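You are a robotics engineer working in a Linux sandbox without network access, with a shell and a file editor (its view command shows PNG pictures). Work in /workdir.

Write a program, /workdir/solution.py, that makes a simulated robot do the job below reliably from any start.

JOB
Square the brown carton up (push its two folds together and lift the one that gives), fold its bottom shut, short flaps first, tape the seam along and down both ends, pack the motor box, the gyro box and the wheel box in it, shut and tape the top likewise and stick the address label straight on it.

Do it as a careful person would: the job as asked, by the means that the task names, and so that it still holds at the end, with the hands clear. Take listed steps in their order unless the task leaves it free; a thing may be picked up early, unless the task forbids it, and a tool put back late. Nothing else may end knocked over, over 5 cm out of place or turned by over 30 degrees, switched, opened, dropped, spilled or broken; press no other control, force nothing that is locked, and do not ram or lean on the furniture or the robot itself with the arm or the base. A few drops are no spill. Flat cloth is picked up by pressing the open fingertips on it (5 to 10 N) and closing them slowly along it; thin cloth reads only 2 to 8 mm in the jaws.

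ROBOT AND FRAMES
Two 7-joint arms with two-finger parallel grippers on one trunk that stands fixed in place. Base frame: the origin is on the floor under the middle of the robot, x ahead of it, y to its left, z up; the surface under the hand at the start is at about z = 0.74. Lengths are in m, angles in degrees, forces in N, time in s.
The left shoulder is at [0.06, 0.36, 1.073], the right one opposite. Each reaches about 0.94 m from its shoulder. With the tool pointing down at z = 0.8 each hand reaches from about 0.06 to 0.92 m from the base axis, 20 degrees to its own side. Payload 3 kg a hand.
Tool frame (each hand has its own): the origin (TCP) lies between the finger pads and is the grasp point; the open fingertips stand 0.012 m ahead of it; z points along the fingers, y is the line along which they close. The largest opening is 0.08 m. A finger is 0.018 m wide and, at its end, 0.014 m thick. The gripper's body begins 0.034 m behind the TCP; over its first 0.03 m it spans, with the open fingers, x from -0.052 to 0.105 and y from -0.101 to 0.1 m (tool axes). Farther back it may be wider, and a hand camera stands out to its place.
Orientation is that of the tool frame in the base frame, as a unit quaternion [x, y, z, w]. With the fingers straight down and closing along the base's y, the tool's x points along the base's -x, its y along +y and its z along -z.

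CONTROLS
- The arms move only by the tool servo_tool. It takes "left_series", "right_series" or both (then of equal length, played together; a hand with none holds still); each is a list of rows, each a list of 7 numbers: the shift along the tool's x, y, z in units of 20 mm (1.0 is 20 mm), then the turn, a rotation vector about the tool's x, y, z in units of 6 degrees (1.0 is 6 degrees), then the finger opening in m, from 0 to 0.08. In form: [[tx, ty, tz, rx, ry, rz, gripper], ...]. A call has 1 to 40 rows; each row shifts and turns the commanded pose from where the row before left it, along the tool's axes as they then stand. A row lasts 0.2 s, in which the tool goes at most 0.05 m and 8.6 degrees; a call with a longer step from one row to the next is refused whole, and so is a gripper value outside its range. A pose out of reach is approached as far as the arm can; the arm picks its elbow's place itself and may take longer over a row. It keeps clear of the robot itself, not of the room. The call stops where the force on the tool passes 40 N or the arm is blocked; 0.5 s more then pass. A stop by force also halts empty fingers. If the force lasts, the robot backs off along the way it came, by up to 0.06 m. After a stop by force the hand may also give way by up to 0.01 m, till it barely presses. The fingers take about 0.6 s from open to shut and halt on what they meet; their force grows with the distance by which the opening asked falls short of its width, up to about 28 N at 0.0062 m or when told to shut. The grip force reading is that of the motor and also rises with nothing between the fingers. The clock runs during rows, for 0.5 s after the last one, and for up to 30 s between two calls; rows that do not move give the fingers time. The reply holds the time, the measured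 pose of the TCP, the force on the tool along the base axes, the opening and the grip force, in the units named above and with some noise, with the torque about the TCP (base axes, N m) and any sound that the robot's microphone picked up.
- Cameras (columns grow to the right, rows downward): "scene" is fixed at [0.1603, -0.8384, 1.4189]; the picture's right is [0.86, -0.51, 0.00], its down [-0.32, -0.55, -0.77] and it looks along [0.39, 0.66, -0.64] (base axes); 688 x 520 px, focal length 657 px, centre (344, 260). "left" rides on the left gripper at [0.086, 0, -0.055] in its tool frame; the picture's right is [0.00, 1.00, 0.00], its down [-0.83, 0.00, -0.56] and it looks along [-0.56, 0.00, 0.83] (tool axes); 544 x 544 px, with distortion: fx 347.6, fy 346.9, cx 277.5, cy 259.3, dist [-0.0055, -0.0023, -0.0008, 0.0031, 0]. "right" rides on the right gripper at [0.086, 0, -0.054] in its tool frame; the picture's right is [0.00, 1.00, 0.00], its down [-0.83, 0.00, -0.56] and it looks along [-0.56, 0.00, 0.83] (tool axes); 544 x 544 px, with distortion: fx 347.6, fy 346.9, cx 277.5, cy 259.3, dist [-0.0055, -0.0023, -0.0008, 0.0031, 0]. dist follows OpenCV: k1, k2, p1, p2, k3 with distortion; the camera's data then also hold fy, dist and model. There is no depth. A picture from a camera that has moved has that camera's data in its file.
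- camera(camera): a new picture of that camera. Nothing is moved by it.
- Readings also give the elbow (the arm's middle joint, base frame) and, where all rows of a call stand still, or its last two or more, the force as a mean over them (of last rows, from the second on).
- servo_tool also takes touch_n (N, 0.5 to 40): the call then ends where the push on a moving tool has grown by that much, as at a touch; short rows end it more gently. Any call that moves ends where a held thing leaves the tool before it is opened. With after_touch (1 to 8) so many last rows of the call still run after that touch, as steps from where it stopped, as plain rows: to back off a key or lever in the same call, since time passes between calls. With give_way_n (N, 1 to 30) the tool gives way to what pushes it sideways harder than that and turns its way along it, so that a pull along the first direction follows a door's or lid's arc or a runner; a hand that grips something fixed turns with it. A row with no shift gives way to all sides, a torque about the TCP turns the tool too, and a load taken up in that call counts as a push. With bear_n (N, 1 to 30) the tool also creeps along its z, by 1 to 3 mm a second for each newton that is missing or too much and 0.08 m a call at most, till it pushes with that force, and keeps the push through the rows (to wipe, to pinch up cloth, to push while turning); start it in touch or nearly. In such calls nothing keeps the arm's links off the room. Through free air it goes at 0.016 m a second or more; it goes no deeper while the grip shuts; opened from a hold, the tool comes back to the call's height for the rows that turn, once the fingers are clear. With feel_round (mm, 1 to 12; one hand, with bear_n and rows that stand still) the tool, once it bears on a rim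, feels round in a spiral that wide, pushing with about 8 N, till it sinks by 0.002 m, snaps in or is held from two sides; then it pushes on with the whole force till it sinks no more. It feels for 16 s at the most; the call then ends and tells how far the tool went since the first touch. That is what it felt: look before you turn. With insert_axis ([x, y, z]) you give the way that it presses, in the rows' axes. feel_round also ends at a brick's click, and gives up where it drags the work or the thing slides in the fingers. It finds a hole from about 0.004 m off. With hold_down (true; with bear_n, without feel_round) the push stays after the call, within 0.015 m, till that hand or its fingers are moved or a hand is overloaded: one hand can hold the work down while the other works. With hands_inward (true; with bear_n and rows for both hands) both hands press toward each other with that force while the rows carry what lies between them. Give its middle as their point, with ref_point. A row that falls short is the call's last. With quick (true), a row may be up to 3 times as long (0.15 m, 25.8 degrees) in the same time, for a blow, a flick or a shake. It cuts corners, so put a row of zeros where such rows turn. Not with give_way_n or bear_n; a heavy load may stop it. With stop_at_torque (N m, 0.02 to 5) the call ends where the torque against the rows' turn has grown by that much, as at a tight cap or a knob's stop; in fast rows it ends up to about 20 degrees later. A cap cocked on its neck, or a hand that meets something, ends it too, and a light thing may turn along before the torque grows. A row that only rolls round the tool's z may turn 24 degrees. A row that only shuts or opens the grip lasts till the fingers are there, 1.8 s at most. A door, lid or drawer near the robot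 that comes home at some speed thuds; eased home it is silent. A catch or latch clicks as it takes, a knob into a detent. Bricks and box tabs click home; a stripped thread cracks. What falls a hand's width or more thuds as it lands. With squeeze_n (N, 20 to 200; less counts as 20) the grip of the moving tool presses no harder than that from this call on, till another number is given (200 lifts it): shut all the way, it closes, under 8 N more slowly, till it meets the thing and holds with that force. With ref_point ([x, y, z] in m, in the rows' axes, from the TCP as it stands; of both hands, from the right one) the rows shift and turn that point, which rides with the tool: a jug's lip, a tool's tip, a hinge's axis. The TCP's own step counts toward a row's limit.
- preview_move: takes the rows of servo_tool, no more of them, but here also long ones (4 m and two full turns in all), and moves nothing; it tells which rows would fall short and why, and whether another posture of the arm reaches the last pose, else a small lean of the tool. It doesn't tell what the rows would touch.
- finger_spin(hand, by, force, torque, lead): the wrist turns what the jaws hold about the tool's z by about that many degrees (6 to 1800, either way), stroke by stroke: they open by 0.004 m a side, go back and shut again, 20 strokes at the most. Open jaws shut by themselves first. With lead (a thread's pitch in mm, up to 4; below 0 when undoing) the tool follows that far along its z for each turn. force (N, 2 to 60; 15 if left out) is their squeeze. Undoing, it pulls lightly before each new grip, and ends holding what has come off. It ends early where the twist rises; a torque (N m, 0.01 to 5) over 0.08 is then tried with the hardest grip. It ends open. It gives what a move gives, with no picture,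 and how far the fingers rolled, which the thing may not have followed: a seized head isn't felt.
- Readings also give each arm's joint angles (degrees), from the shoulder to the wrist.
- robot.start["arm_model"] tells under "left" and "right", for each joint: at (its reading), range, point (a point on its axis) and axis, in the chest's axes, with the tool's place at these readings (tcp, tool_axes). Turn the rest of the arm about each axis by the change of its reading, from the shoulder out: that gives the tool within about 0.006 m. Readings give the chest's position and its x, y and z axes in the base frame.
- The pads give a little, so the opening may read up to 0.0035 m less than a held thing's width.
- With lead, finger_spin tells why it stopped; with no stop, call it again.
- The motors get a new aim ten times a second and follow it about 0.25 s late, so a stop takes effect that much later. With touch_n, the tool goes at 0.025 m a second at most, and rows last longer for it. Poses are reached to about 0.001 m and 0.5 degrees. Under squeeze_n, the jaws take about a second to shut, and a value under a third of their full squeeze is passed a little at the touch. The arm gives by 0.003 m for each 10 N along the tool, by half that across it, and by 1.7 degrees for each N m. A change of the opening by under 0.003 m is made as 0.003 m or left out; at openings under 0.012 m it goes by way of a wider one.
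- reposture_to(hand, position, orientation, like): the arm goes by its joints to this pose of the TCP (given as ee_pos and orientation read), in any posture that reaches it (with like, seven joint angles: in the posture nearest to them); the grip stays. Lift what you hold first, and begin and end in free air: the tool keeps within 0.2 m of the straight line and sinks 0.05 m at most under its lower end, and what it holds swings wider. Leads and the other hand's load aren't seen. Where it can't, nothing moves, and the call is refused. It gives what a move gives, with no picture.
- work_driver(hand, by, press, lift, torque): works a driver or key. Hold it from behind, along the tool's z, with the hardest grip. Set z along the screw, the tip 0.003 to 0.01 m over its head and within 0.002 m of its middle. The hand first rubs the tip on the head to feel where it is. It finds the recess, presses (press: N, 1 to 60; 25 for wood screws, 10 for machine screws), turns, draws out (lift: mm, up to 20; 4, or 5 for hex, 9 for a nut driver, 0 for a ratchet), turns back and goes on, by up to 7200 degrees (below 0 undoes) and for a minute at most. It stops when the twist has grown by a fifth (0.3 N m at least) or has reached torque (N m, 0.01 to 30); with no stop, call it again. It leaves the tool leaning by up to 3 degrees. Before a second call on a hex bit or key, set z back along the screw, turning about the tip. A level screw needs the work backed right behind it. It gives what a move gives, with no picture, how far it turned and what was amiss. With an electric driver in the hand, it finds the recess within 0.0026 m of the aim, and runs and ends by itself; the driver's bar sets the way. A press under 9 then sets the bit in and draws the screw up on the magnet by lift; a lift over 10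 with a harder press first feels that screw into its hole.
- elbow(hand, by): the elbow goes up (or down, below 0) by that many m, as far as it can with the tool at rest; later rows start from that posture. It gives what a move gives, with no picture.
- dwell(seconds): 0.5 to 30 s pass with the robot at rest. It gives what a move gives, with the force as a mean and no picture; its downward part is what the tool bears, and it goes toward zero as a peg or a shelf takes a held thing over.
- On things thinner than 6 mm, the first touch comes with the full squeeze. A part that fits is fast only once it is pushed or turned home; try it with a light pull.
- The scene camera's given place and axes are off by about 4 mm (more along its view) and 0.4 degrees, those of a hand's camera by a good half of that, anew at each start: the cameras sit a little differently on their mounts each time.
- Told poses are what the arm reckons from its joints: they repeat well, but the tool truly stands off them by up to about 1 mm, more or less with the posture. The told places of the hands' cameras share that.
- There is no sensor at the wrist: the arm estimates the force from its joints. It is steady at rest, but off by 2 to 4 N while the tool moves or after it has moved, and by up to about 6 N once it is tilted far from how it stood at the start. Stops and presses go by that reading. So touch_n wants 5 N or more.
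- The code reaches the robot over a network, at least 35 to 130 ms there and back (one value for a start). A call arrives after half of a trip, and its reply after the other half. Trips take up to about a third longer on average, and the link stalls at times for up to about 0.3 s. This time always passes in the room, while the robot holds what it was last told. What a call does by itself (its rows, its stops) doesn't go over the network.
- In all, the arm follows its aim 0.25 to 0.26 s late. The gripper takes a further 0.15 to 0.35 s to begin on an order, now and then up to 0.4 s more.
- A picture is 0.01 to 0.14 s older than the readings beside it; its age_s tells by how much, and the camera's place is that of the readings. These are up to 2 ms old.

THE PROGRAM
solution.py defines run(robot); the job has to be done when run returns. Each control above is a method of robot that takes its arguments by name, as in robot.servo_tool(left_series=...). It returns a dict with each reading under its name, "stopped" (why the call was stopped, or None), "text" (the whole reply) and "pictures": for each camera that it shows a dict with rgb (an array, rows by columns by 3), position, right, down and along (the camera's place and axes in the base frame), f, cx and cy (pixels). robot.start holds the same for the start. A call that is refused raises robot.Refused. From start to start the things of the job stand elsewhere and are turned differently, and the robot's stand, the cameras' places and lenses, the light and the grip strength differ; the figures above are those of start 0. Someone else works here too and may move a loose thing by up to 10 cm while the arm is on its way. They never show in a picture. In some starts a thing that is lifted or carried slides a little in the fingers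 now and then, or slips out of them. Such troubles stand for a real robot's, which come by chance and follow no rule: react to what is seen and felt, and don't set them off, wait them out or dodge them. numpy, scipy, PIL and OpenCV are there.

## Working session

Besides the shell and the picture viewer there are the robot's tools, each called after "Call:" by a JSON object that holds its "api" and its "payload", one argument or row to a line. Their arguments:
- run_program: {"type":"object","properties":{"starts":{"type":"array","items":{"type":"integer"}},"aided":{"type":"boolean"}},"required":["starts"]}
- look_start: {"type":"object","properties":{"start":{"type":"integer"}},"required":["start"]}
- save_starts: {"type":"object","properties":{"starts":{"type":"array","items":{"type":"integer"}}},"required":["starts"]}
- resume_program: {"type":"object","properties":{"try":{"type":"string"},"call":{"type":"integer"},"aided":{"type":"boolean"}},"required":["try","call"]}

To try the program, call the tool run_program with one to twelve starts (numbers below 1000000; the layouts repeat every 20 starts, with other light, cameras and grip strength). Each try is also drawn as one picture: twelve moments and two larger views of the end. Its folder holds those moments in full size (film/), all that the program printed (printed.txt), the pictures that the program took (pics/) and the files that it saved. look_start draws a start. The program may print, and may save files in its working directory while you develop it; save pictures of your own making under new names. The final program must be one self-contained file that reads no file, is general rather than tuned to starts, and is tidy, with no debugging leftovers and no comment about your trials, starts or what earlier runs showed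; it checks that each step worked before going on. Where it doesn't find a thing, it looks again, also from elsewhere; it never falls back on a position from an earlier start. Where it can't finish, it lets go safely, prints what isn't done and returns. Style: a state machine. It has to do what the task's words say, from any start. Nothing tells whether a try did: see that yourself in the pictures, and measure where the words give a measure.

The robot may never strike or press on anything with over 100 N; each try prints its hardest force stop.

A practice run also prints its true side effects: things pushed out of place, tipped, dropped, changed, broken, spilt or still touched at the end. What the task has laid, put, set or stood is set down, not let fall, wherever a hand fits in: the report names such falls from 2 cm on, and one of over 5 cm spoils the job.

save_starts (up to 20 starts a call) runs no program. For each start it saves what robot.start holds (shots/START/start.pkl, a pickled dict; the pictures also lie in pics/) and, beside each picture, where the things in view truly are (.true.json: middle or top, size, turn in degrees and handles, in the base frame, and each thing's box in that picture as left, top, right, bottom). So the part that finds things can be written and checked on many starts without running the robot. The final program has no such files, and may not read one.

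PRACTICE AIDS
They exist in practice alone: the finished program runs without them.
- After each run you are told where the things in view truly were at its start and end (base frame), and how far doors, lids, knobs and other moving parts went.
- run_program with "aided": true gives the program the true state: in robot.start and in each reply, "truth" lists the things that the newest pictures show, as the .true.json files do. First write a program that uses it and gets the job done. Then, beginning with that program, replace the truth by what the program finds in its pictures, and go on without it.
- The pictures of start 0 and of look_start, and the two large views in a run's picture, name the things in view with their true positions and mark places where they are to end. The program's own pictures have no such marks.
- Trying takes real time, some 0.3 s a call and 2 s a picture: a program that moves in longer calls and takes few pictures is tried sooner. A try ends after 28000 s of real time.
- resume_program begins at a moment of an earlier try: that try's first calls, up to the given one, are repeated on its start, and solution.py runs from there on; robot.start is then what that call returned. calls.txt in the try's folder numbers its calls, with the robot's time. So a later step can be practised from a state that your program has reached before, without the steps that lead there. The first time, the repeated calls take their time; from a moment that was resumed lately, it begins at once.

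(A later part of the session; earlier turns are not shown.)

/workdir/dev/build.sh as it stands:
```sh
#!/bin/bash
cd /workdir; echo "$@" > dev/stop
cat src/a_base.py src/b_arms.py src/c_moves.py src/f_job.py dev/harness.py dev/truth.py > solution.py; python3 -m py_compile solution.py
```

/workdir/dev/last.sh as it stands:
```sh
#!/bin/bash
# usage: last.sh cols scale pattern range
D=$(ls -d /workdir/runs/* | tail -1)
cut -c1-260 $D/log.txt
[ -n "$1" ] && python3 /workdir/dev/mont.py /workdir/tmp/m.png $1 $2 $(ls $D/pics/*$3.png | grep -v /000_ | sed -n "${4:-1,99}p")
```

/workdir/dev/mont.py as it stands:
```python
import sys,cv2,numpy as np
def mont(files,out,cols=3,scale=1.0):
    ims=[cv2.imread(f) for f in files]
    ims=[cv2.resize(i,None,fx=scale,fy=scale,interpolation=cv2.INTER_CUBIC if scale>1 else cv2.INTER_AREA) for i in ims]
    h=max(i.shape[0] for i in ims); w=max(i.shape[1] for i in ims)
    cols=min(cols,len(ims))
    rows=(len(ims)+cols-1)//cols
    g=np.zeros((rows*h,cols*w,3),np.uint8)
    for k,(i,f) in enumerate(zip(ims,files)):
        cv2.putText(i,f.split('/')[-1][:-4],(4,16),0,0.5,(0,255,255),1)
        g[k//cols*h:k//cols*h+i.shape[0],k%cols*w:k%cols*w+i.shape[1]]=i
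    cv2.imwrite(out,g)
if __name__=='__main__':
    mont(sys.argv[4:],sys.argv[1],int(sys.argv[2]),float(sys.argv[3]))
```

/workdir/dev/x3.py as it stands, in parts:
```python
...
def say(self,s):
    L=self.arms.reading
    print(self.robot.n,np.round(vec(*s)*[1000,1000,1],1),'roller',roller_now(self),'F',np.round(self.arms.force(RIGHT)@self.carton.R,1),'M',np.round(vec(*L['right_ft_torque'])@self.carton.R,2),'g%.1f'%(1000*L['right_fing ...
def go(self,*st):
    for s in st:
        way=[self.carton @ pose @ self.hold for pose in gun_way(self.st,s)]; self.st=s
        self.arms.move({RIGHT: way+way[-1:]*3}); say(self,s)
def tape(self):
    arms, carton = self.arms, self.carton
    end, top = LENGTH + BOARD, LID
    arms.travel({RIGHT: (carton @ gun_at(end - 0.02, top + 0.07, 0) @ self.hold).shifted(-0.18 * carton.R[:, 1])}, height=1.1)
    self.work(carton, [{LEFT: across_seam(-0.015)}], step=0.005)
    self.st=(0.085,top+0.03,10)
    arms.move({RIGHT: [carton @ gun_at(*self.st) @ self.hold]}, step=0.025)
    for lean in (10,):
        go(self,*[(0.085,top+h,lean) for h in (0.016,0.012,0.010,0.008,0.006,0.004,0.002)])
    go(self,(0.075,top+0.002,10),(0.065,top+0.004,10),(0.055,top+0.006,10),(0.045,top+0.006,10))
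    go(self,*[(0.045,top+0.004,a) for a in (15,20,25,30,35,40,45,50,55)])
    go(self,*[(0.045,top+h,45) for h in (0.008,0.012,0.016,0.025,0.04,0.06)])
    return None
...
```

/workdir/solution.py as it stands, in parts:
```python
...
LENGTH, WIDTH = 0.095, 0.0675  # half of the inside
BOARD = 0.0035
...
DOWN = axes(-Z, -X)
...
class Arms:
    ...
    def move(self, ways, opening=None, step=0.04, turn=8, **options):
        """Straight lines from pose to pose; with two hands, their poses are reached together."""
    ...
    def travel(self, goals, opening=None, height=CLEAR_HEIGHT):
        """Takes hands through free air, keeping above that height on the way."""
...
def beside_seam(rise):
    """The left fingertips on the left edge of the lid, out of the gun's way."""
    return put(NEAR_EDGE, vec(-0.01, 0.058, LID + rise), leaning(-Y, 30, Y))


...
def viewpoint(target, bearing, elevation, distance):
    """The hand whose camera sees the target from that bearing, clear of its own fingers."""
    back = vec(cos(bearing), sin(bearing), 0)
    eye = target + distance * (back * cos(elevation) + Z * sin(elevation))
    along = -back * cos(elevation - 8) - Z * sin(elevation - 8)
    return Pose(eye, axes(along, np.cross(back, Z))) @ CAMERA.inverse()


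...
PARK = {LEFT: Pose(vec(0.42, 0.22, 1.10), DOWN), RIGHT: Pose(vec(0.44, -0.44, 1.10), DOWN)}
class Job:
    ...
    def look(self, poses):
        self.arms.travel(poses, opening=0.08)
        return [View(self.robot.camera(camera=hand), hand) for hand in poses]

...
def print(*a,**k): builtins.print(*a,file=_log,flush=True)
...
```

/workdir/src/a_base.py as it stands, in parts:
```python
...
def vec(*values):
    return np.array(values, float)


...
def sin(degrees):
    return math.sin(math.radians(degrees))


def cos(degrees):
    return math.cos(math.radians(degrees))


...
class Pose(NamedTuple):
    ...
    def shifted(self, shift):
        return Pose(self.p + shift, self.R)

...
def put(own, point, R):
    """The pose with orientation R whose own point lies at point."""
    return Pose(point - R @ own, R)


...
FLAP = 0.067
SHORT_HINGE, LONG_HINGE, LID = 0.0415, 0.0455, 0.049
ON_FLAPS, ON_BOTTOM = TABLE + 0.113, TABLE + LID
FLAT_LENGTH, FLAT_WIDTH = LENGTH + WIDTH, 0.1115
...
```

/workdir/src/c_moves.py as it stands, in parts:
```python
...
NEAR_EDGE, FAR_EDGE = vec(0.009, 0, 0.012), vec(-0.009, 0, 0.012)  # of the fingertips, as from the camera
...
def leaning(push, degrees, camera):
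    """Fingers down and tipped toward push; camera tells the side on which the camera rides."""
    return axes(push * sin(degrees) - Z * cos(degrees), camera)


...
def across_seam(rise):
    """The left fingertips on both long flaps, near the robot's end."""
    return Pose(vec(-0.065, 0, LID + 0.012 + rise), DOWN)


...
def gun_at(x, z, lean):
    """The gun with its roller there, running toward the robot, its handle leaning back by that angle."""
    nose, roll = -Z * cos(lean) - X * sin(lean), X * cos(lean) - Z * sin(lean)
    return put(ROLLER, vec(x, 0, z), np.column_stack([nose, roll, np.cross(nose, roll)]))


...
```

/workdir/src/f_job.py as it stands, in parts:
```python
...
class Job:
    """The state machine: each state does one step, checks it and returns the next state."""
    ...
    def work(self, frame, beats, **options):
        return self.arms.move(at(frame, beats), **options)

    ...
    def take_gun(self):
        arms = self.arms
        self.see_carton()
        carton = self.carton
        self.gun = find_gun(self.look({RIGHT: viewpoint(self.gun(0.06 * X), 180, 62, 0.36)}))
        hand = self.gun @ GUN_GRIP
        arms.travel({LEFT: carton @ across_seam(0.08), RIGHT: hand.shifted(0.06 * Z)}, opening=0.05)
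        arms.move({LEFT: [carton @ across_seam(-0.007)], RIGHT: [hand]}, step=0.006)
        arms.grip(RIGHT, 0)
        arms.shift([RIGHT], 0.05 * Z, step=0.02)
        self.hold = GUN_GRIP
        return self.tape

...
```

```bash
cd /workdir; dev/last.sh
```

```text
resumed /workdir/runs/028_start6/ck_100_tape.pkl
104 [85. 65. 10.] roller [83.5  0.2 65.6] F [-3.7 -0.5 -5.8] M [ 0.64  0.41 -0.75] g21.8 lFz 16 
105 [85. 61. 10.] roller [83.5  0.3 61.2] F [-2.9 -1.3 -6.2] M [ 0.6   0.35 -0.56] g21.8 lFz 16 
106 [85. 59. 10.] roller [83.2  0.2 59.8] F [-2.8 -1.3 -6. ] M [ 0.61  0.31 -0.62] g21.8 lFz 16 
107 [85. 57. 10.] roller [83.1  0.  58.1] F [-2.9 -1.5 -5.1] M [ 0.64  0.27 -0.69] g21.8 lFz 16 
108 [85. 55. 10.] roller [81.7  0.6 58. ] F [-2.2 -1.9  0.5] M [ 0.5   0.49 -0.71] g21.8 lFz 16 rip
109 [85. 53. 10.] roller [80.9  0.3 57.6] F [-2.8 -1.8  2.6] M [ 0.66  0.79 -0.7 ] g21.8 lFz 16 rip
110 [85. 51. 10.] roller [80.7  0.6 57.4] F [-1.9 -1.8  5.6] M [ 0.72  0.8  -0.77] g21.8 lFz 15 
111 [75. 51. 10.] roller [70.2  0.8 57.3] F [-0.2 -1.   7.7] M [ 0.92  1.09 -0.73] g21.8 lFz 15 
112 [65. 53. 10.] roller [60.6  0.  57.5] F [-0.8 -1.   4. ] M [ 0.99  0.89 -0.65] g21.8 lFz 16 rip
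113 [55. 55. 10.] roller [51.9 -0.4 57.5] F [-0.1 -1.4 -0.1] M [ 0.89  0.67 -0.54] g21.8 lFz 16 
114 [45. 55. 10.] roller [41.3  0.5 57.3] F [-0.5 -0.7  0.8] M [ 0.85  0.59 -0.46] g21.8 lFz 16 rip
115 [45. 53. 15.] roller [38.9  0.5 57.3] F [-2.5 -0.   3.3] M [ 0.54  0.99 -0.74] g21.8 lFz 16 
116 [45. 53. 20.] roller [38.7  0.1 57.3] F [-1.1 -1.8  1.9] M [ 0.38  1.14 -0.4 ] g21.8 lFz 16 
117 [45. 53. 25.] roller [39.5  0.2 57.2] F [-2.7 -0.1  1.1] M [ 0.42  1.21 -0.68] g21.8 lFz 16 
118 [45. 53. 30.] roller [39.2 -0.4 57.1] F [-3.3 -1.7  0.7] M [ 0.37  1.09 -0.73] g21.8 lFz 16 
119 [45. 53. 35.] roller [40.  -0.9 56.8] F [-3.2 -0.7 -1. ] M [ 0.5   1.03 -0.59] g21.8 lFz 16 
120 [45. 53. 40.] roller [40.7 -0.8 57.1] F [-3.4 -0.7 -0.2] M [ 0.54  1.07 -0.9 ] g21.8 lFz 16 
121 [45. 53. 45.] roller [41.  -0.4 57.2] F [-2.2  0.3 -0.4] M [ 0.43  0.94 -0.59] g21.8 lFz 16 
   STOP 122 stopped in row 2 (left hand): the force on the tool passed its limit at 44 N (the readings are from after the stop) (forearm on the other arm); the commanded pose is now the measured one
Traceback (most recent call last):
  File "solution.py", line 685, in run
    try: state=state()
               ~~~~~^^
  File "solution.py", line 709, in tape
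    go(self,*[(0.045,top+0.004,a) for a in (15,20,25,30,35,40,45,50,55)])
    ~~^^^^^^^^^^^^^^^^^^^^^^^^^^^^^^^^^^^^^^^^^^^^^^^^^^^^^^^^^^^^^^^^^^^
  File "solution.py", line 698, in go
    self.arms.move({RIGHT: way+way[-1:]*3}); say(self,s)
    ~~~~~~~~~~~~~~^^^^^^^^^^^^^^^^^^^^^^^^^
  File "solution.py", line 224, in move
    return self.play(paths, **options)
           ~~~~~~~~~^^^^^^^^^^^^^^^^^^
  File "solution.py", line 205, in play
    raise Trouble("a move was stopped: " + stopped.split(";")[0].split(" (the")[0])
<run_path>.Trouble: a move was stopped: stopped in row 2 (left hand): the force on the tool passed its limit at 44 N

  125 t=208  l[0.467 -0.186 0.911] F[-1 -1 4] g49.9 j4=95| r[0.728 -0.112 1.017] F[-3 -1 -4] g21.8 j4=75|  bbf=90.6 fbf=90.5 lbf=93 lw=88.2 rbf=97.6 | C [0.513, -0.101, 0.853] yaw -164.0 tilt 90
```

```bash
cd /workdir; python3 - <<'E'
p='src/a_base.py'; s=open(p).read()
s=s.replace("0.0415, 0.0455, 0.049","0.0415, 0.0455, 0.0465").replace("TABLE + LID","TABLE + 0.049")
open(p,'w').write(s)
p='src/c_moves.py'; s=open(p).read()
s=s.replace('''near the robot's end."""
    return Pose(vec(-0.065, 0, LID + 0.012 + rise), DOWN)''','''near the robot's end, the wrist away from the right arm."""
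    push = vec(cos(50), -sin(50), 0)
    return put(NEAR_EDGE, vec(-0.06, 0, LID + rise), leaning(push, 30, -push))''')
open(p,'w').write(s)
p='src/f_job.py'; s=open(p).read()
s=s.replace("RIGHT: hand.shifted(0.06 * Z)}, opening=0.05)\n        arms.move({LEFT: [carton @ across_seam(-0.007)]","RIGHT: hand.shifted(0.06 * Z)}, opening=0.06)\n        arms.move({LEFT: [carton @ across_seam(-0.012)]")
open(p,'w').write(s)
s=open('dev/x3.py').read()
s=s[:s.index("    self.work(carton, [{LEFT: across_seam(-0.015)}]")]+'''    self.st=(0.09,top+0.03,10)
    arms.move({RIGHT: [carton @ gun_at(*self.st) @ self.hold]}, step=0.025)
    go(self,*[(0.09,top+h,10) for h in (0.012,0.010,0.009,0.008,0.006)])
    go(self,(0.08,top+0.006,10),*[(0.08,top+h,10) for h in (0.012,0.016,0.02,0.025,0.03,0.04,0.05,0.06,0.08)])
    go(self,(0.07,top+0.006,20),(0.06,top+0.006,20),*[(x,top+0.014,20) for x in (0.06,0.055,0.05,0.045,0.04,0.035,0.03,0.025,0.02,0.015)])
    go(self,(0.03,top+0.014,30),(0.03,top+0.006,30),(0.02,top+0.006,30))
    go(self,*[(0.02,top+0.005,a) for a in (40,45,50,55,60,65)])
    print(arms.reading['right_elbow'],arms.reading['left_elbow'])
    go(self,*[(0.02,top+h,45) for h in (0.012,0.025,0.06)])
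    return None
Job.tape=tape
'''
open('dev/x3.py','w').write(s)
E
dev/build.sh; cat dev/x3.py >> solution.py
```

```text
(no output)
```

Call:
{"api": "resume_program", "payload": {
  "try": "027_start6",
  "call": 90,
  "aided": true
}}

```text
start 6: the program ran to its end; ended at 240 s after 51 calls; force stops 0; side effects: parcel back bottom is still touched; parcel front bottom is still touched; parcel gun is still touched; picture: runs/032_start6/film.png
truly, at the start (base frame, m): brown carton middle [0.498, -0.112, 0.742], turned -95.0 degrees; motor box middle [0.377, 0.095, 0.758], turned -157.0 degrees; brown carton inside top [0.46, -0.108, 0.811], turned -95.0 degrees; gyro box middle [0.496, 0.084, 0.753], turned 31.0 degrees; wheel box middle [0.512, 0.195, 0.755], turned -133.0 degrees; address label middle [0.63, 0.109, 0.815], turned -59.0 degrees; label feeder middle [0.663, 0.128, 0.777], turned -59.0 degrees; brown carton back wall middle [0.486, -0.246, 0.75], turned to 178.0 degrees (shut 90.0, open 0.0); brown carton right wall middle [0.483, -0.274, 0.744], turned to 2.0 degrees (shut 90.0, open 0.0); brown carton back bottom flap middle [0.407, -0.238, 0.75], turned to 0.0 degrees (shut 90.0, open 0.0); brown carton right bottom flap middle [0.408, -0.266, 0.744], turned to -0.0 degrees (shut 90.0, open 0.0); brown carton back top flap middle [0.564, -0.253, 0.75], turned to 0.0 degrees (shut 90.0, open 0.0); brown carton right top flap middle [0.558, -0.28, 0.744], turned to -0.0 degrees (shut 90.0, open 0.0); brown carton front bottom flap middle [0.42, -0.104, 0.742], turned to 0.0 degrees (shut 90.0, open 0.0); brown carton left wall middle [0.501, -0.084, 0.748], turned to 2.0 degrees (shut 90.0, open 0.0); brown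 carton front top flap middle [0.577, -0.119, 0.742], turned to 0.0 degrees (shut 90.0, open 0.0)
truly, at the end (base frame, m): brown carton middle [0.508, -0.103, 0.853], turned -164.0 degrees; motor box middle [0.377, 0.095, 0.758], turned -157.0 degrees; brown carton inside top [0.527, -0.169, 0.891], turned -164.0 degrees; wheel box middle [0.512, 0.195, 0.755], turned -133.0 degrees; address label middle [0.63, 0.109, 0.815], turned -59.0 degrees; brown carton right bottom flap middle [0.466, -0.188, 0.889], turned to 98.1 degrees (shut 90.0, open 0.0); brown carton back bottom flap middle [0.534, -0.204, 0.897], turned to 90.7 degrees (shut 90.0, open 0.0); brown carton right wall middle [0.433, -0.197, 0.853], turned to 88.5 degrees (shut 90.0, open 0.0); brown carton front bottom flap middle [0.517, -0.136, 0.897], turned to 91.0 degrees (shut 90.0, open 0.0); red tape gun middle [0.68, -0.125, 1.027], turned -165.0 degrees; brown carton back wall middle [0.544, -0.237, 0.853], turned to 91.5 degrees (shut 90.0, open 0.0); brown carton left bottom flap middle [0.586, -0.151, 0.886], turned to 103.1 degrees (shut 90.0, open 0.0); brown carton right top flap middle [0.433, -0.197, 0.778], turned to -0.0 degrees (shut 90.0, open 0.0); brown carton back top flap middle [0.543, -0.236, 0.774], turned to 1.3 degrees (shut 90.0, open 0.0); brown carton front top flap middle [0.508, -0.103, 0.774], turned to 0.3 degrees (shut 90.0, open 0.0); carton leaflet middle [0.874, -0.14, 0.873], turned -90.0 degrees
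truly, parts that move: brown carton back wall turns from 90 (shut) to 0 (open) degrees: 178 at the start, 91.5 to 178 on the way, 91.5 at the end; brown carton right wall turns from 90 (shut) to 0 (open) degrees: 2 at the start, 2 to 88.5 on the way, 88.5 at the end; brown carton back bottom flap turns from 90 (shut) to 0 (open) degrees: 0 at the start, 0 to 90.7 on the way, 90.7 at the end; brown carton right bottom flap turns from 90 (shut) to 0 (open) degrees: -0 at the start, -0 to 100.2 on the way, 98.1 at the end; brown carton back top flap turns from 90 (shut) to 0 (open) degrees: 0 at the start, 0 to 1.6 on the way, 1.3 at the end; brown carton right top flap turns from 90 (shut) to 0 (open) degrees: -0 at the start, -0 to -0 on the way, -0 at the end; brown carton front bottom flap turns from 90 (shut) to 0 (open) degrees: 0 at the start, 0 to 91.3 on the way, 91 at the end; brown carton left wall turns from 90 (shut) to 0 (open) degrees: 2 at the start, 2 to 88.3 on the way, 88.3 at the end
```

```bash
cd /workdir; dev/last.sh
```

```text
resumed /workdir/runs/027_start6/ck_090_take_gun.pkl
   truth  bbf=51.5 fbf=51.4 lbf=88 lw=88.3 rbf=97.6 | C [0.513, -0.101, 0.853] yaw -164.0 tilt 90
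   truth  bbf=51.5 fbf=51.4 lbf=88 rbf=97.6 rw=88.3 | C [0.513, -0.101, 0.853] yaw -164.0 tilt 90
   gun [0.59, -0.449, 0.769] -9.0 0
== tape call 100 t=170
103 [90.  58.5 10. ] roller [87.1 -1.5 58.8] F [-1.7 -0.8 -6.3] M [ 0.56  0.42 -0.62] g21.8 lFz 19 
104 [90.  56.5 10. ] roller [87.6 -1.4 57.8] F [-1.7 -1.2 -4.2] M [ 0.6   0.27 -0.6 ] g21.8 lFz 19 rip
105 [90.  55.5 10. ] roller [86.4 -1.2 57.6] F [-1.4 -1.2 -0.7] M [ 0.6   0.47 -0.59] g21.8 lFz 19 
106 [90.  54.5 10. ] roller [86.2 -1.1 57.2] F [-1.3 -1.2  0.3] M [ 0.61  0.53 -0.59] g21.8 lFz 19 
107 [90.  52.5 10. ] roller [85.7 -1.1 57.2] F [-0.8 -1.4  4.8] M [ 0.51  0.65 -0.59] g21.8 lFz 19 
108 [80.  52.5 10. ] roller [75.7 -1.1 57.3] F [ 0.2 -0.9  4.9] M [ 0.83  0.89 -0.57] g21.8 lFz 19 rip
109 [80.  58.5 10. ] roller [77.4 -0.7 58.9] F [-1.9 -0.8 -7.2] M [ 0.88  0.48 -0.82] g21.8 lFz 19 
110 [80.  62.5 10. ] roller [77.1 -0.6 62.6] F [-2.  -1.2 -7.6] M [ 1.06  0.36 -0.83] g21.8 lFz 19 
111 [80.  66.5 10. ] roller [77.2 -0.4 66.3] F [-1.9 -1.1 -8. ] M [ 1.05  0.49 -0.81] g21.8 lFz 19 
112 [80.  71.5 10. ] roller [77.6 -0.7 71.9] F [-1.8 -0.7 -8.1] M [ 0.84  0.4  -0.85] g21.8 lFz 19 
113 [80.  76.5 10. ] roller [77.4 -0.6 77. ] F [-2.4 -0.8 -8.1] M [ 0.89  0.37 -0.89] g21.8 lFz 19 
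114 [80.  86.5 10. ] roller [77.4 -0.7 86.9] F [-1.5 -1.1 -7.4] M [ 0.76  0.31 -0.7 ] g21.8 lFz 19 
115 [80.  96.5 10. ] roller [77.5 -1.  96.7] F [-2.3 -0.1 -7.3] M [ 0.76  0.36 -0.81] g21.8 lFz 19 
116 [ 80.  106.5  10. ] roller [ 76.7  -0.5 106.4] F [-2.1  0.2 -7.7] M [ 0.81  0.22 -0.89] g21.8 lFz 19 
117 [ 80.  126.5  10. ] roller [ 77.1  -0.3 126.4] F [-0.5 -0.8 -7.5] M [ 0.96  0.37 -0.76] g21.8 lFz 19 
118 [70.  52.5 20. ] roller [64.9 -0.1 57.2] F [-2.2 -2.   1.4] M [ 0.3   0.97 -0.59] g21.8 lFz 19 rip
119 [60.  52.5 20. ] roller [55.6  0.  57.3] F [-0.3 -0.4  1.3] M [ 0.84  0.94 -0.56] g21.8 lFz 19 
120 [60.  60.5 20. ] roller [58.1  0.1 61. ] F [-2.2 -0.8 -7.3] M [ 0.75  0.32 -0.98] g21.8 lFz 19 
121 [55.  60.5 20. ] roller [53.1  0.4 60.8] F [-1.9 -0.2 -6.2] M [ 0.79  0.32 -0.69] g21.8 lFz 19 
122 [50.  60.5 20. ] roller [47.6 -0.2 60.4] F [-2.3 -0.6 -6.2] M [ 0.85  0.1  -0.72] g21.8 lFz 19 
123 [45.  60.5 20. ] roller [42.8 -0.1 60.7] F [-2.  -0.7 -5.8] M [ 0.6   0.09 -0.59] g21.8 lFz 19 
124 [40.  60.5 20. ] roller [37.7 -0.6 60.8] F [-1.6 -0.3 -5.9] M [ 0.71  0.13 -0.61] g21.8 lFz 19 
125 [35.  60.5 20. ] roller [33.1 -0.2 60.3] F [-1.2 -0.6 -5.9] M [ 0.74  0.34 -0.57] g21.8 lFz 19 
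126 [30.  60.5 20. ] roller [27.6  0.1 61.1] F [-1.2 -0.3 -6.7] M [ 0.83  0.04 -0.66] g21.8 lFz 19 
127 [25.  60.5 20. ] roller [22.8 -0.  61. ] F [-1.4  0.2 -6.5] M [ 0.71  0.16 -0.57] g21.8 lFz 19 
128 [20.  60.5 20. ] roller [17.6 -0.3 60.9] F [-0.9 -0.2 -6.1] M [ 0.74  0.25 -0.56] g21.8 lFz 19 
129 [15.  60.5 20. ] roller [13.2 -0.1 61. ] F [-1.5 -0.8 -6.6] M [ 0.98  0.29 -0.42] g21.8 lFz 19 
130 [30.  60.5 30. ] roller [27.4 -0.8 61.1] F [-3.1  0.3 -6.7] M [ 0.66  0.19 -0.91] g21.8 lFz 19 
131 [30.  52.5 30. ] roller [24.4 -0.7 57.5] F [-1.6 -0.5  0.9] M [ 0.57  0.94 -0.64] g21.8 lFz 19 rip
132 [20.  52.5 30. ] roller [14.1  0.1 57.2] F [-0.2 -0.4  0. ] M [ 0.89  0.92 -0.7 ] g21.8 lFz 19 rip
133 [20.  51.5 40. ] roller [14.4 -0.8 57. ] F [-1.7 -0.6  1.4] M [ 0.47  1.08 -0.57] g21.8 lFz 19 
134 [20.  51.5 45. ] roller [17.6 -0.4 59.1] F [-0.3 -0.4  6.5] M [ 0.51  0.71 -0.73] g21.8 lFz 19 
135 [20.  51.5 50. ] roller [19.1 -0.2 65.2] F [ 7.2 -1.4 16.9] M [ 0.56  0.98 -0.56] g21.8 lFz 19 
136 [20.  51.5 55. ] roller [22.6  1.  68.1] F [16.6 -2.  23.4] M [ 0.81  1.24 -0.76] g22.2 lFz 20 
137 [20.  51.5 60. ] roller [23.5  0.2 69.2] F [22.3 -2.  22.9] M [ 0.42  1.28 -0.75] g23.0 lFz 19 
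138 [20.  51.5 65. ] roller [25.   1.6 68.3] F [26.9 -2.2 22.5] M [ 0.83  1.28 -0.5 ] g24.2 lFz 19 
[0.3638, -0.2881, 1.169] [0.1959, 0.1901, 1.316]
139 [20.  58.5 45. ] roller [18.3 -0.2 58.7] F [-2.5 -0.5 -7.3] M [ 0.81  0.12 -0.9 ] g21.8 lFz 19 
140 [20.  71.5 45. ] roller [18.1 -0.4 71.2] F [-2.  -1.1 -7.3] M [ 0.78 -0.   -0.83] g21.8 lFz 18 
141 [ 20.  106.5  45. ] roller [ 18.2  -0.4 106.6] F [-1.7  0.1 -6.8] M [ 0.69  0.   -0.97] g21.8 lFz 19 
```

```bash
cd /workdir; python3 - <<'E'
s=open('dev/x3.py').read()
s=s[:s.index("    self.st=(0.09,top+0.03,10)")]+'''    self.st=(end+0.025,top-0.05,25)
    arms.move({RIGHT: [carton @ gun_at(*s) @ self.hold for s in ((end + 0.03, top + 0.06, 10), self.st)]}, step=0.025)
    go(self,(end+0.003,top-0.05,25),(end+0.003,top-0.025,25),(end+0.003,top-0.003,25),(end+0.004,top+0.006,25),(end,top+0.0105,25),(end-0.006,top+0.009,25),(end-0.012,top+0.006,25),(end-0.04,top+0.006,25),(end-0.075,top+0.006,20))
    self.work(carton, [{LEFT: across_seam(0.05)}], step=0.015)
    self.work(carton, [{LEFT: across_seam(0.05).shifted(0.12 * Y)}, {LEFT: beside_seam(0.04).shifted(0.05 * Y)}, {LEFT: beside_seam(0.01)}], opening=0.08)
    self.work(carton, [{LEFT: beside_seam(-0.012)}], step=0.005)
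    return self.tape2
def tape2(self):
    arms, carton = self.arms, self.carton
    end, top = LENGTH + BOARD, LID
    go(self,(-0.03,top+0.006,-10),(-end+0.02,top+0.004,-40),(-end+0.004,top+0.003,-50),(-end-0.003,top+0.002,-55),(-end-0.004,top-0.004,-55),(-end-0.003,top-0.012,-55),*[(-end-0.003,top-d,-55) for d in (0.025,0.04,0.05)])
    return self.tape3
def tape3(self):
    arms, carton = self.arms, self.carton
    end, top = LENGTH + BOARD, LID
    go(self,*[(-end-0.003,top-0.05,a) for a in (-50,-45,-40,-35,-30)],*[(-end-d,top-0.05,-30) for d in (0.015,0.03,0.045)],*[(-end-0.045,top+h,-20) for h in (-0.02,0.01,0.04,0.07)])
    self.work(carton, [{LEFT: beside_seam(0.05)}]); say(self,self.st)
    return self.put_gun_back
Job.tape=tape; Job.tape2=tape2; Job.tape3=tape3
_pgb=Job.put_gun_back
def put_gun_back(self):
    _pgb(self); print(self.arms.heard)
    self.arms.travel({LEFT:PARK[LEFT]})
    self.look({RIGHT:viewpoint(self.carton(vec(0.09,0,0.02)),self.carton.yaw-50,50,0.2)})
    self.arms.travel({RIGHT:PARK[RIGHT]})
    self.look({LEFT:viewpoint(self.carton(vec(-0.09,0,0.02)),self.carton.yaw+150,40,0.2)})
Job.put_gun_back=put_gun_back
'''
open('dev/x3.py','w').write(s)
E
dev/build.sh; cat dev/x3.py >> solution.py
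```

```text
(no output)
```

Call:
{"api": "resume_program", "payload": {
  "try": "032_start6",
  "call": 100,
  "aided": true
}}

```text
start 6: the program ran to its end; ended at 274 s after 53 calls; force stops 0; side effects: none; picture: runs/033_start6/film.png
truly, at the start (base frame, m): brown carton middle [0.498, -0.112, 0.742], turned -95.0 degrees; motor box middle [0.377, 0.095, 0.758], turned -157.0 degrees; brown carton inside top [0.46, -0.108, 0.811], turned -95.0 degrees; gyro box middle [0.496, 0.084, 0.753], turned 31.0 degrees; wheel box middle [0.512, 0.195, 0.755], turned -133.0 degrees; address label middle [0.63, 0.109, 0.815], turned -59.0 degrees; label feeder middle [0.663, 0.128, 0.777], turned -59.0 degrees; brown carton back wall middle [0.486, -0.246, 0.75], turned to 178.0 degrees (shut 90.0, open 0.0); brown carton right wall middle [0.483, -0.274, 0.744], turned to 2.0 degrees (shut 90.0, open 0.0); brown carton back bottom flap middle [0.407, -0.238, 0.75], turned to 0.0 degrees (shut 90.0, open 0.0); brown carton right bottom flap middle [0.408, -0.266, 0.744], turned to -0.0 degrees (shut 90.0, open 0.0); brown carton back top flap middle [0.564, -0.253, 0.75], turned to 0.0 degrees (shut 90.0, open 0.0); brown carton right top flap middle [0.558, -0.28, 0.744], turned to -0.0 degrees (shut 90.0, open 0.0); brown carton front bottom flap middle [0.42, -0.104, 0.742], turned to 0.0 degrees (shut 90.0, open 0.0); brown carton left wall middle [0.501, -0.084, 0.748], turned to 2.0 degrees (shut 90.0, open 0.0); brown carton front top flap middle [0.577, -0.119, 0.742], turned to 0.0 degrees (shut 90.0, open 0.0)
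truly, at the end (base frame, m): brown carton middle [0.514, -0.099, 0.853], turned -163.0 degrees; brown carton inside top [0.534, -0.165, 0.892], turned -163.0 degrees; gyro box middle [0.496, 0.084, 0.753], turned 31.0 degrees; brown carton right bottom flap middle [0.473, -0.185, 0.889], turned to 97.6 degrees (shut 90.0, open 0.0); brown carton right wall middle [0.44, -0.195, 0.853], turned to 88.3 degrees (shut 90.0, open 0.0); brown carton front bottom flap middle [0.524, -0.132, 0.897], turned to 90.5 degrees (shut 90.0, open 0.0); brown carton back bottom flap middle [0.541, -0.2, 0.897], turned to 90.6 degrees (shut 90.0, open 0.0); brown carton back wall middle [0.551, -0.233, 0.853], turned to 91.7 degrees (shut 90.0, open 0.0); brown carton right top flap middle [0.44, -0.194, 0.778], turned to -0.0 degrees (shut 90.0, open 0.0); brown carton front top flap middle [0.514, -0.1, 0.774], turned to 0.9 degrees (shut 90.0, open 0.0); brown carton back top flap middle [0.551, -0.232, 0.774], turned to 1.2 degrees (shut 90.0, open 0.0); brown carton left wall middle [0.625, -0.138, 0.853], turned to 88.3 degrees (shut 90.0, open 0.0); brown carton left top flap middle [0.625, -0.138, 0.778], turned to -0.0 degrees (shut 90.0, open 0.0); new propeller middle [0.499, -0.56, 0.765], turned 0.0 degrees; red tape gun middle [0.59, -0.449, 0.769], turned -9.0 degrees; thick washer middle [0.404, -0.652, 0.751], turned 90.0 degrees
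truly, parts that move: brown carton back wall turns from 90 (shut) to 0 (open) degrees: 178 at the start, 91.7 to 178 on the way, 91.7 at the end; brown carton right wall turns from 90 (shut) to 0 (open) degrees: 2 at the start, 2 to 88.3 on the way, 88.3 at the end; brown carton back bottom flap turns from 90 (shut) to 0 (open) degrees: 0 at the start, 0 to 90.7 on the way, 90.6 at the end; brown carton right bottom flap turns from 90 (shut) to 0 (open) degrees: -0 at the start, -0 to 97.6 on the way, 97.6 at the end; brown carton back top flap turns from 90 (shut) to 0 (open) degrees: 0 at the start, 0 to 1.6 on the way, 1.2 at the end; brown carton right top flap turns from 90 (shut) to 0 (open) degrees: -0 at the start, -0 to -0 on the way, -0 at the end; brown carton front bottom flap turns from 90 (shut) to 0 (open) degrees: 0 at the start, 0 to 90.5 on the way, 90.5 at the end; brown carton left wall turns from 90 (shut) to 0 (open) degrees: 2 at the start, 2 to 88.3 on the way, 88.3 at the end
```

```bash
cd /workdir; dev/last.sh 4 0.7 '' 1,4
```

```text
resumed /workdir/runs/032_start6/ck_100_tape.pkl
103 [101.5  -3.5  25. ] roller [106.4  -0.1  -6.1] F [ 5.2 -0.9 -6.8] M [ 0.7  -0.78 -0.64] g22.2 lFz 20 
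104 [101.5  21.5  25. ] roller [106.1  -0.5  19.5] F [ 3.6 -1.2 -7.6] M [ 0.59 -0.69 -0.97] g22.2 lFz 20 rip
105 [101.5  43.5  25. ] roller [106.6  -1.1  41.3] F [ 4.  -0.2 -6.6] M [ 0.72 -0.69 -0.89] g22.2 lFz 20 rip
106 [102.5  52.5  25. ] roller [103.2  -1.2  52.8] F [ 1.1 -0.6 -5.2] M [ 0.65  0.09 -0.78] g21.8 lFz 20 rip
107 [98.5 57.  25. ] roller [96.1 -1.2 58.4] F [-1.9 -0.6 -5.1] M [ 0.75  0.28 -0.59] g21.8 lFz 19 
108 [92.5 55.5 25. ] roller [89.  -0.5 58.7] F [-1.  -1.1 -2.6] M [ 0.94  0.63 -0.65] g21.8 lFz 19 
109 [86.5 52.5 25. ] roller [81.5 -0.1 58.1] F [-0.2 -1.3  0.3] M [ 0.99  1.04 -0.61] g21.8 lFz 19 rip
110 [58.5 52.5 25. ] roller [53.2 -0.5 57.8] F [-0.6 -0.4  1.6] M [ 0.9   1.12 -0.55] g21.8 lFz 19 rip
111 [23.5 52.5 20. ] roller [18.2 -0.9 57.5] F [-0.1 -0.6  2.8] M [ 0.74  0.99 -0.47] g21.8 lFz 19 rip
== tape2 call 115 t=201
116 [-30.   52.5 -10. ] roller [-28.5  -0.   57.7] F [ 1.  -0.2  9.7] M [ 0.9   0.1  -0.47] g21.8 lFz 24 rip
117 [-78.5  50.5 -40. ] roller [-75.   -0.4  56.5] F [-0.  -0.1  4. ] M [ 0.65 -0.49 -0.47] g21.8 lFz 24 rip, rip
118 [-94.5  49.5 -50. ] roller [-90.9  -0.4  55.9] F [ 0.6 -0.6  4.2] M [ 0.62 -0.73 -0.49] g21.8 lFz 24 rip
119 [-101.5   48.5  -55. ] roller [-102.1    0.1   53.3] F [-8.2 -0.3  5.4] M [ 0.76 -0.28 -0.84] g22.2 lFz 24 
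120 [-102.5   42.5  -55. ] roller [-103.5    1.2   51.1] F [-15.9   0.5  15. ] M [ 0.59 -0.63 -0.57] g22.2 lFz 23 
121 [-101.5   34.5  -55. ] roller [-104.     3.8   43.3] F [-22.2   1.5  18.3] M [ 0.59 -0.74 -0.69] g23.0 lFz 21 
122 [-101.5   21.5  -55. ] roller [-97.2   0.4  30.7] F [-2.4  0.7  4.9] M [ 0.63 -1.13 -0.43] g25.0 lFz 22 
123 [-101.5    6.5  -55. ] roller [-95.5   0.5  17.1] F [-2.8 -0.6  6.6] M [ 0.64 -1.33 -0.48] g26.9 lFz 22 rip
124 [-101.5   -3.5  -55. ] roller [-94.9   0.1   7.4] F [-2.8 -0.4  6.7] M [ 0.51 -1.59 -0.43] g28.1 lFz 22 
== tape3 call 125 t=220
126 [-101.5   -3.5  -50. ] roller [-94.6   0.2   7.1] F [-2.3 -0.6  5.2] M [ 0.68 -1.33 -0.86] g28.9 lFz 22 
127 [-101.5   -3.5  -45. ] roller [-94.1   0.5   6.6] F [-3.7 -0.5  6.7] M [ 0.66 -1.56 -1.  ] g29.3 lFz 22 rip
128 [-101.5   -3.5  -40. ] roller [-92.5   1.5   7. ] F [-3.9 -1.6  8.4] M [ 0.63 -1.61 -0.83] g29.6 lFz 22 
129 [-101.5   -3.5  -35. ] roller [-92.3   1.5   6.5] F [-3.9 -1.3 10.1] M [ 0.53 -1.88 -0.86] g30.8 lFz 22 rip
130 [-101.5   -3.5  -30. ] roller [-90.8   1.    6.7] F [-4.6 -1.4 12. ] M [ 0.35 -1.83 -0.94] g31.6 lFz 22 
131 [-113.5   -3.5  -30. ] roller [-101.9    0.6    6.3] F [ 0.  -0.9  8.9] M [ 0.95 -1.9  -0.62] g32.0 lFz 22 
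132 [-128.5   -3.5  -30. ] roller [-117.4    0.4    6.1] F [ 0.4 -0.7  8.1] M [ 0.92 -1.7  -0.75] g32.0 lFz 22 rip
133 [-143.5   -3.5  -30. ] roller [-131.5    0.6    5.9] F [ 0.1 -0.8  8.8] M [ 0.91 -1.97 -0.66] g32.0 lFz 22 rip
134 [-143.5   26.5  -20. ] roller [-140.8   -0.4   29.5] F [-0.5 -0.9  0.9] M [ 0.69 -0.48 -0.7 ] g29.6 lFz 22 rip
135 [-143.5   56.5  -20. ] roller [-145.    -0.3   56.4] F [-1.6 -0.7 -7.7] M [ 0.78  0.36 -0.78] g21.8 lFz 23 
136 [-143.5   86.5  -20. ] roller [-143.8   -0.2   86.2] F [-1.4 -0.  -6.4] M [ 0.64  0.47 -0.91] g21.8 lFz 23 
137 [-143.5  116.5  -20. ] roller [-143.7   -0.5  116. ] F [-2.1 -0.8 -7.2] M [ 0.59  0.51 -0.82] g21.8 lFz 23 
138 [-143.5  116.5  -20. ] roller [-143.3   -0.7  115.8] F [-1.8 -0.8 -7.1] M [ 0.67  0.56 -0.75] g21.8 lFz 0 
== put_gun_back call 139 t=244
   truth  bbf=90.6 fbf=90.5 lbf=92.5 lw=88.3 rbf=97.6 | C [0.514, -0.099, 0.853] yaw -163.0 tilt 90
snap
```

View /workdir/tmp/m.png

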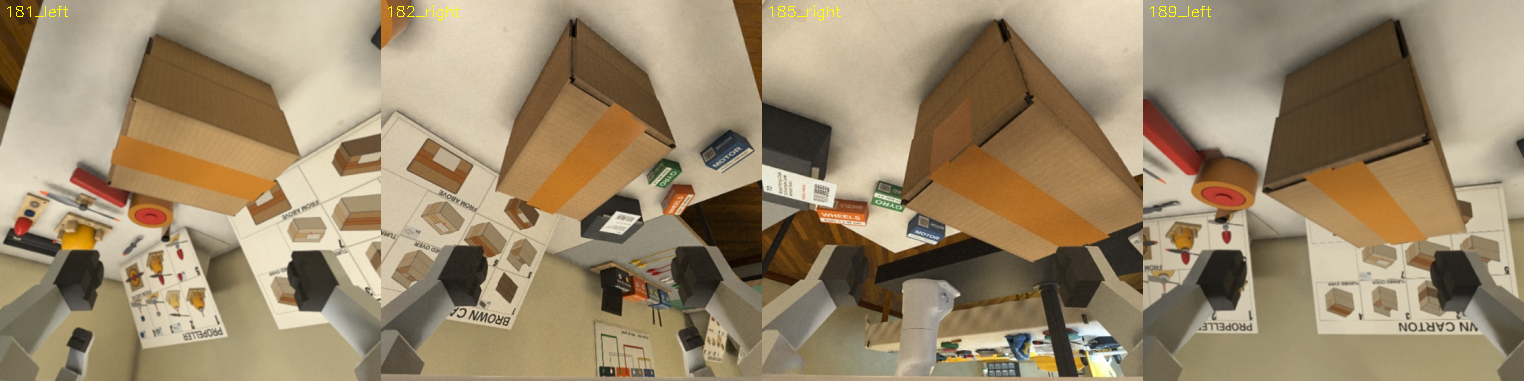

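```bash
cd /workdir; python3 - <<'E'
s=open('dev/x3.py').read()
a=s.index("    go(self,(-0.03,top+0.006,-10)"); b=s.index("    return self.tape3")
s=s[:a]+'''    go(self,(-0.03,top+0.007,-10),(-end+0.02,top+0.005,-40),(-end+0.002,top+0.005,-50),(-end-0.006,top+0.008,-55),(-end-0.011,top+0.002,-55),(-end-0.009,top-0.006,-55),(-end-0.004,top-0.012,-55),*[(-end-0.003,top-d,-55) for d in (0.025,0.04,0.055)])
'''+s[b:]
a=s.index("    go(self,*[(-end-0.003,top-0.05,a)"); b=s.index("    self.work(carton, [{LEFT: beside_seam(0.05)}]); say")
s=s[:a]+'''    go(self,*[(-end-0.003,top-0.055,a) for a in (-50,-45,-40,-35,-30,-25)],*[(-end-d,top-0.055,-25) for d in (0.015,0.03,0.045)],*[(-end-0.045,top+h,-20) for h in (-0.02,0.01,0.04,0.07)])
'''+s[b:]
open('dev/x3.py','w').write(s)
E
dev/build.sh; cat dev/x3.py >> solution.py
```

```text
(no output)
```

Call:
{"api": "resume_program", "payload": {
  "try": "033_start6",
  "call": 115,
  "aided": true
}}

```text
start 6: the program ran to its end; ended at 278 s after 40 calls; force stops 0; side effects: none; picture: runs/034_start6/film.png
truly, at the start (base frame, m): brown carton middle [0.498, -0.112, 0.742], turned -95.0 degrees; motor box middle [0.377, 0.095, 0.758], turned -157.0 degrees; brown carton inside top [0.46, -0.108, 0.811], turned -95.0 degrees; gyro box middle [0.496, 0.084, 0.753], turned 31.0 degrees; wheel box middle [0.512, 0.195, 0.755], turned -133.0 degrees; address label middle [0.63, 0.109, 0.815], turned -59.0 degrees; label feeder middle [0.663, 0.128, 0.777], turned -59.0 degrees; brown carton back wall middle [0.486, -0.246, 0.75], turned to 178.0 degrees (shut 90.0, open 0.0); brown carton right wall middle [0.483, -0.274, 0.744], turned to 2.0 degrees (shut 90.0, open 0.0); brown carton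 back bottom flap middle [0.407, -0.238, 0.75], turned to 0.0 degrees (shut 90.0, open 0.0); brown carton right bottom flap middle [0.408, -0.266, 0.744], turned to -0.0 degrees (shut 90.0, open 0.0); brown carton back top flap middle [0.564, -0.253, 0.75], turned to 0.0 degrees (shut 90.0, open 0.0); brown carton right top flap middle [0.558, -0.28, 0.744], turned to -0.0 degrees (shut 90.0, open 0.0); brown carton front bottom flap middle [0.42, -0.104, 0.742], turned to 0.0 degrees (shut 90.0, open 0.0); brown carton left wall middle [0.501, -0.084, 0.748], turned to 2.0 degrees (shut 90.0, open 0.0); brown carton front top flap middle [0.577, -0.119, 0.742], turned to 0.0 degrees (shut 90.0, open 0.0)
truly, at the end (base frame, m): brown carton middle [0.513, -0.099, 0.853], turned -163.0 degrees; brown carton inside top [0.534, -0.166, 0.892], turned -163.0 degrees; gyro box middle [0.496, 0.084, 0.753], turned 31.0 degrees; brown carton right bottom flap middle [0.472, -0.185, 0.889], turned to 97.5 degrees (shut 90.0, open 0.0); brown carton right wall middle [0.439, -0.195, 0.853], turned to 88.3 degrees (shut 90.0, open 0.0); brown carton front bottom flap middle [0.523, -0.132, 0.897], turned to 90.4 degrees (shut 90.0, open 0.0); brown carton back bottom flap middle [0.54, -0.2, 0.897], turned to 90.3 degrees (shut 90.0, open 0.0); brown carton back wall middle [0.55, -0.233, 0.853], turned to 91.7 degrees (shut 90.0, open 0.0); brown carton right top flap middle [0.439, -0.194, 0.778], turned to -0.0 degrees (shut 90.0, open 0.0); brown carton front top flap middle [0.514, -0.1, 0.774], turned to 1.2 degrees (shut 90.0, open 0.0); brown carton back top flap middle [0.55, -0.233, 0.774], turned to 0.7 degrees (shut 90.0, open 0.0); brown carton left wall middle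 [0.624, -0.138, 0.853], turned to 88.3 degrees (shut 90.0, open 0.0); brown carton left top flap middle [0.624, -0.138, 0.778], turned to -0.0 degrees (shut 90.0, open 0.0); new propeller middle [0.499, -0.56, 0.765], turned 0.0 degrees; red tape gun middle [0.591, -0.449, 0.769], turned -9.0 degrees; thick washer middle [0.404, -0.652, 0.751], turned 90.0 degrees
truly, parts that move: brown carton back wall turns from 90 (shut) to 0 (open) degrees: 178 at the start, 91.7 to 178 on the way, 91.7 at the end; brown carton right wall turns from 90 (shut) to 0 (open) degrees: 2 at the start, 2 to 88.3 on the way, 88.3 at the end; brown carton back bottom flap turns from 90 (shut) to 0 (open) degrees: 0 at the start, 0 to 90.6 on the way, 90.3 at the end; brown carton right bottom flap turns from 90 (shut) to 0 (open) degrees: -0 at the start, -0 to 97.6 on the way, 97.5 at the end; brown carton back top flap turns from 90 (shut) to 0 (open) degrees: 0 at the start, 0 to 0.7 on the way, 0.7 at the end; brown carton right top flap turns from 90 (shut) to 0 (open) degrees: -0 at the start, -0 to -0 on the way, -0 at the end; brown carton front bottom flap turns from 90 (shut) to 0 (open) degrees: 0 at the start, 0 to 90.5 on the way, 90.4 at the end; brown carton left wall turns from 90 (shut) to 0 (open) degrees: 2 at the start, 2 to 88.3 on the way, 88.3 at the end
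```

```bash
cd /workdir; dev/last.sh 4 0.7 '' 1,4
```

```text
resumed /workdir/runs/033_start6/ck_115_tape2.pkl
116 [-30.   53.5 -10. ] roller [-30.3   0.3  57.8] F [ 0.4 -0.6  7.6] M [ 0.83  0.14 -0.5 ] g21.8 lFz 24 rip, rip
117 [-78.5  51.5 -40. ] roller [-75.4   0.3  57.1] F [-0.7  0.3  4.4] M [ 0.79 -0.53 -0.41] g21.8 lFz 24 rip
118 [-96.5  51.5 -50. ] roller [-94.5  -0.1  56.5] F [-0.3 -0.2  3.6] M [ 0.55 -0.58 -0.47] g21.8 lFz 24 rip
119 [-104.5   54.5  -55. ] roller [-105.7    0.2   55.1] F [-1.6 -0.1 -6.5] M [ 0.78  0.39 -0.81] g21.8 lFz 25 
120 [-109.5   48.5  -55. ] roller [-110.3   -1.    48.3] F [-1.  -0.  -5.7] M [ 0.81  0.61 -0.45] g21.8 lFz 24 
121 [-107.5   40.5  -55. ] roller [-110.8   -0.5   39.8] F [-3.   0.1 -5.6] M [ 0.7   0.74 -0.61] g21.8 lFz 24 rip
122 [-102.5   34.5  -55. ] roller [-108.4   -0.5   30.5] F [-7.3  0.5 -5.8] M [ 0.48  1.34 -0.41] g21.8 lFz 23 
123 [-101.5   21.5  -55. ] roller [-107.2   -0.2   18.2] F [-7.5 -0.8 -5.5] M [ 0.58  1.4  -0.54] g22.2 lFz 23 rip
124 [-101.5    6.5  -55. ] roller [-106.6   -0.1    3.6] F [-7.2 -1.1 -5.9] M [ 0.62  1.21 -0.67] g22.2 lFz 23 rip
125 [-101.5   -8.5  -55. ] roller [-106.6   -0.8  -11.4] F [-7.6 -0.  -6.4] M [ 0.67  1.4  -0.72] g22.2 lFz 23 
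== tape3 call 126 t=222
127 [-101.5   -8.5  -50. ] roller [-106.3   -0.2  -10.8] F [-5.3 -0.4 -7.2] M [ 0.72  1.18 -0.81] g22.2 lFz 23 
128 [-101.5   -8.5  -45. ] roller [-106.1    0.1  -11.1] F [-6.7 -1.6 -6.9] M [ 0.76  1.12 -0.98] g22.2 lFz 24 
129 [-101.5   -8.5  -40. ] roller [-107.9    0.3  -11. ] F [-9.  -1.5 -6.6] M [ 0.66  1.4  -1.05] g22.2 lFz 23 snap
130 [-101.5   -8.5  -35. ] roller [-108.6    0.    -9.3] F [-12.3  -0.3  -1.4] M [ 0.55  1.3  -1.13] g22.2 lFz 23 
131 [-101.5   -8.5  -30. ] roller [-109.6    0.7   -7.8] F [-16.5  -1.4   5. ] M [ 0.56  1.45 -0.93] g22.6 lFz 22 
132 [-101.5   -8.5  -25. ] roller [-109.9    2.1   -5.8] F [-17.7  -0.8   9.1] M [ 0.49  1.41 -0.95] g23.4 lFz 22 
133 [-113.5   -8.5  -25. ] roller [-115.6   -0.4   -8.2] F [-3.1 -0.6 -5.5] M [ 0.93  0.66 -0.64] g22.2 lFz 23 
134 [-128.5   -8.5  -25. ] roller [-129.    -0.9   -8.5] F [-1.   0.1 -6.6] M [ 0.68  0.41 -0.63] g21.8 lFz 23 
135 [-143.5   -8.5  -25. ] roller [-144.1   -0.5   -8.6] F [-1.7 -0.1 -6.4] M [ 0.87  0.48 -0.95] g21.8 lFz 23 
136 [-143.5   26.5  -20. ] roller [-144.2   -0.    26.7] F [-1.7 -0.  -5.6] M [ 0.56  0.34 -0.93] g21.8 lFz 23 
137 [-143.5   56.5  -20. ] roller [-143.5   -0.    56.5] F [-1.3 -0.6 -6.8] M [ 0.7   0.58 -0.8 ] g21.8 lFz 23 
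138 [-143.5   86.5  -20. ] roller [-143.9   -0.2   86.2] F [-1.9 -0.8 -6.5] M [ 0.72  0.36 -0.91] g21.8 lFz 23 
139 [-143.5  116.5  -20. ] roller [-143.4   -0.3  115.9] F [-2.5 -1.2 -6.9] M [ 0.73  0.37 -0.86] g21.8 lFz 23 
140 [-143.5  116.5  -20. ] roller [-143.1   -0.2  115.8] F [-2.1 -1.3 -6.5] M [ 0.71  0.39 -0.87] g21.8 lFz 0 
== put_gun_back call 141 t=247
   truth  bbf=90.3 fbf=90.4 lbf=90 lw=88.3 rbf=97.5 | C [0.513, -0.099, 0.853] yaw -163.0 tilt 90
```

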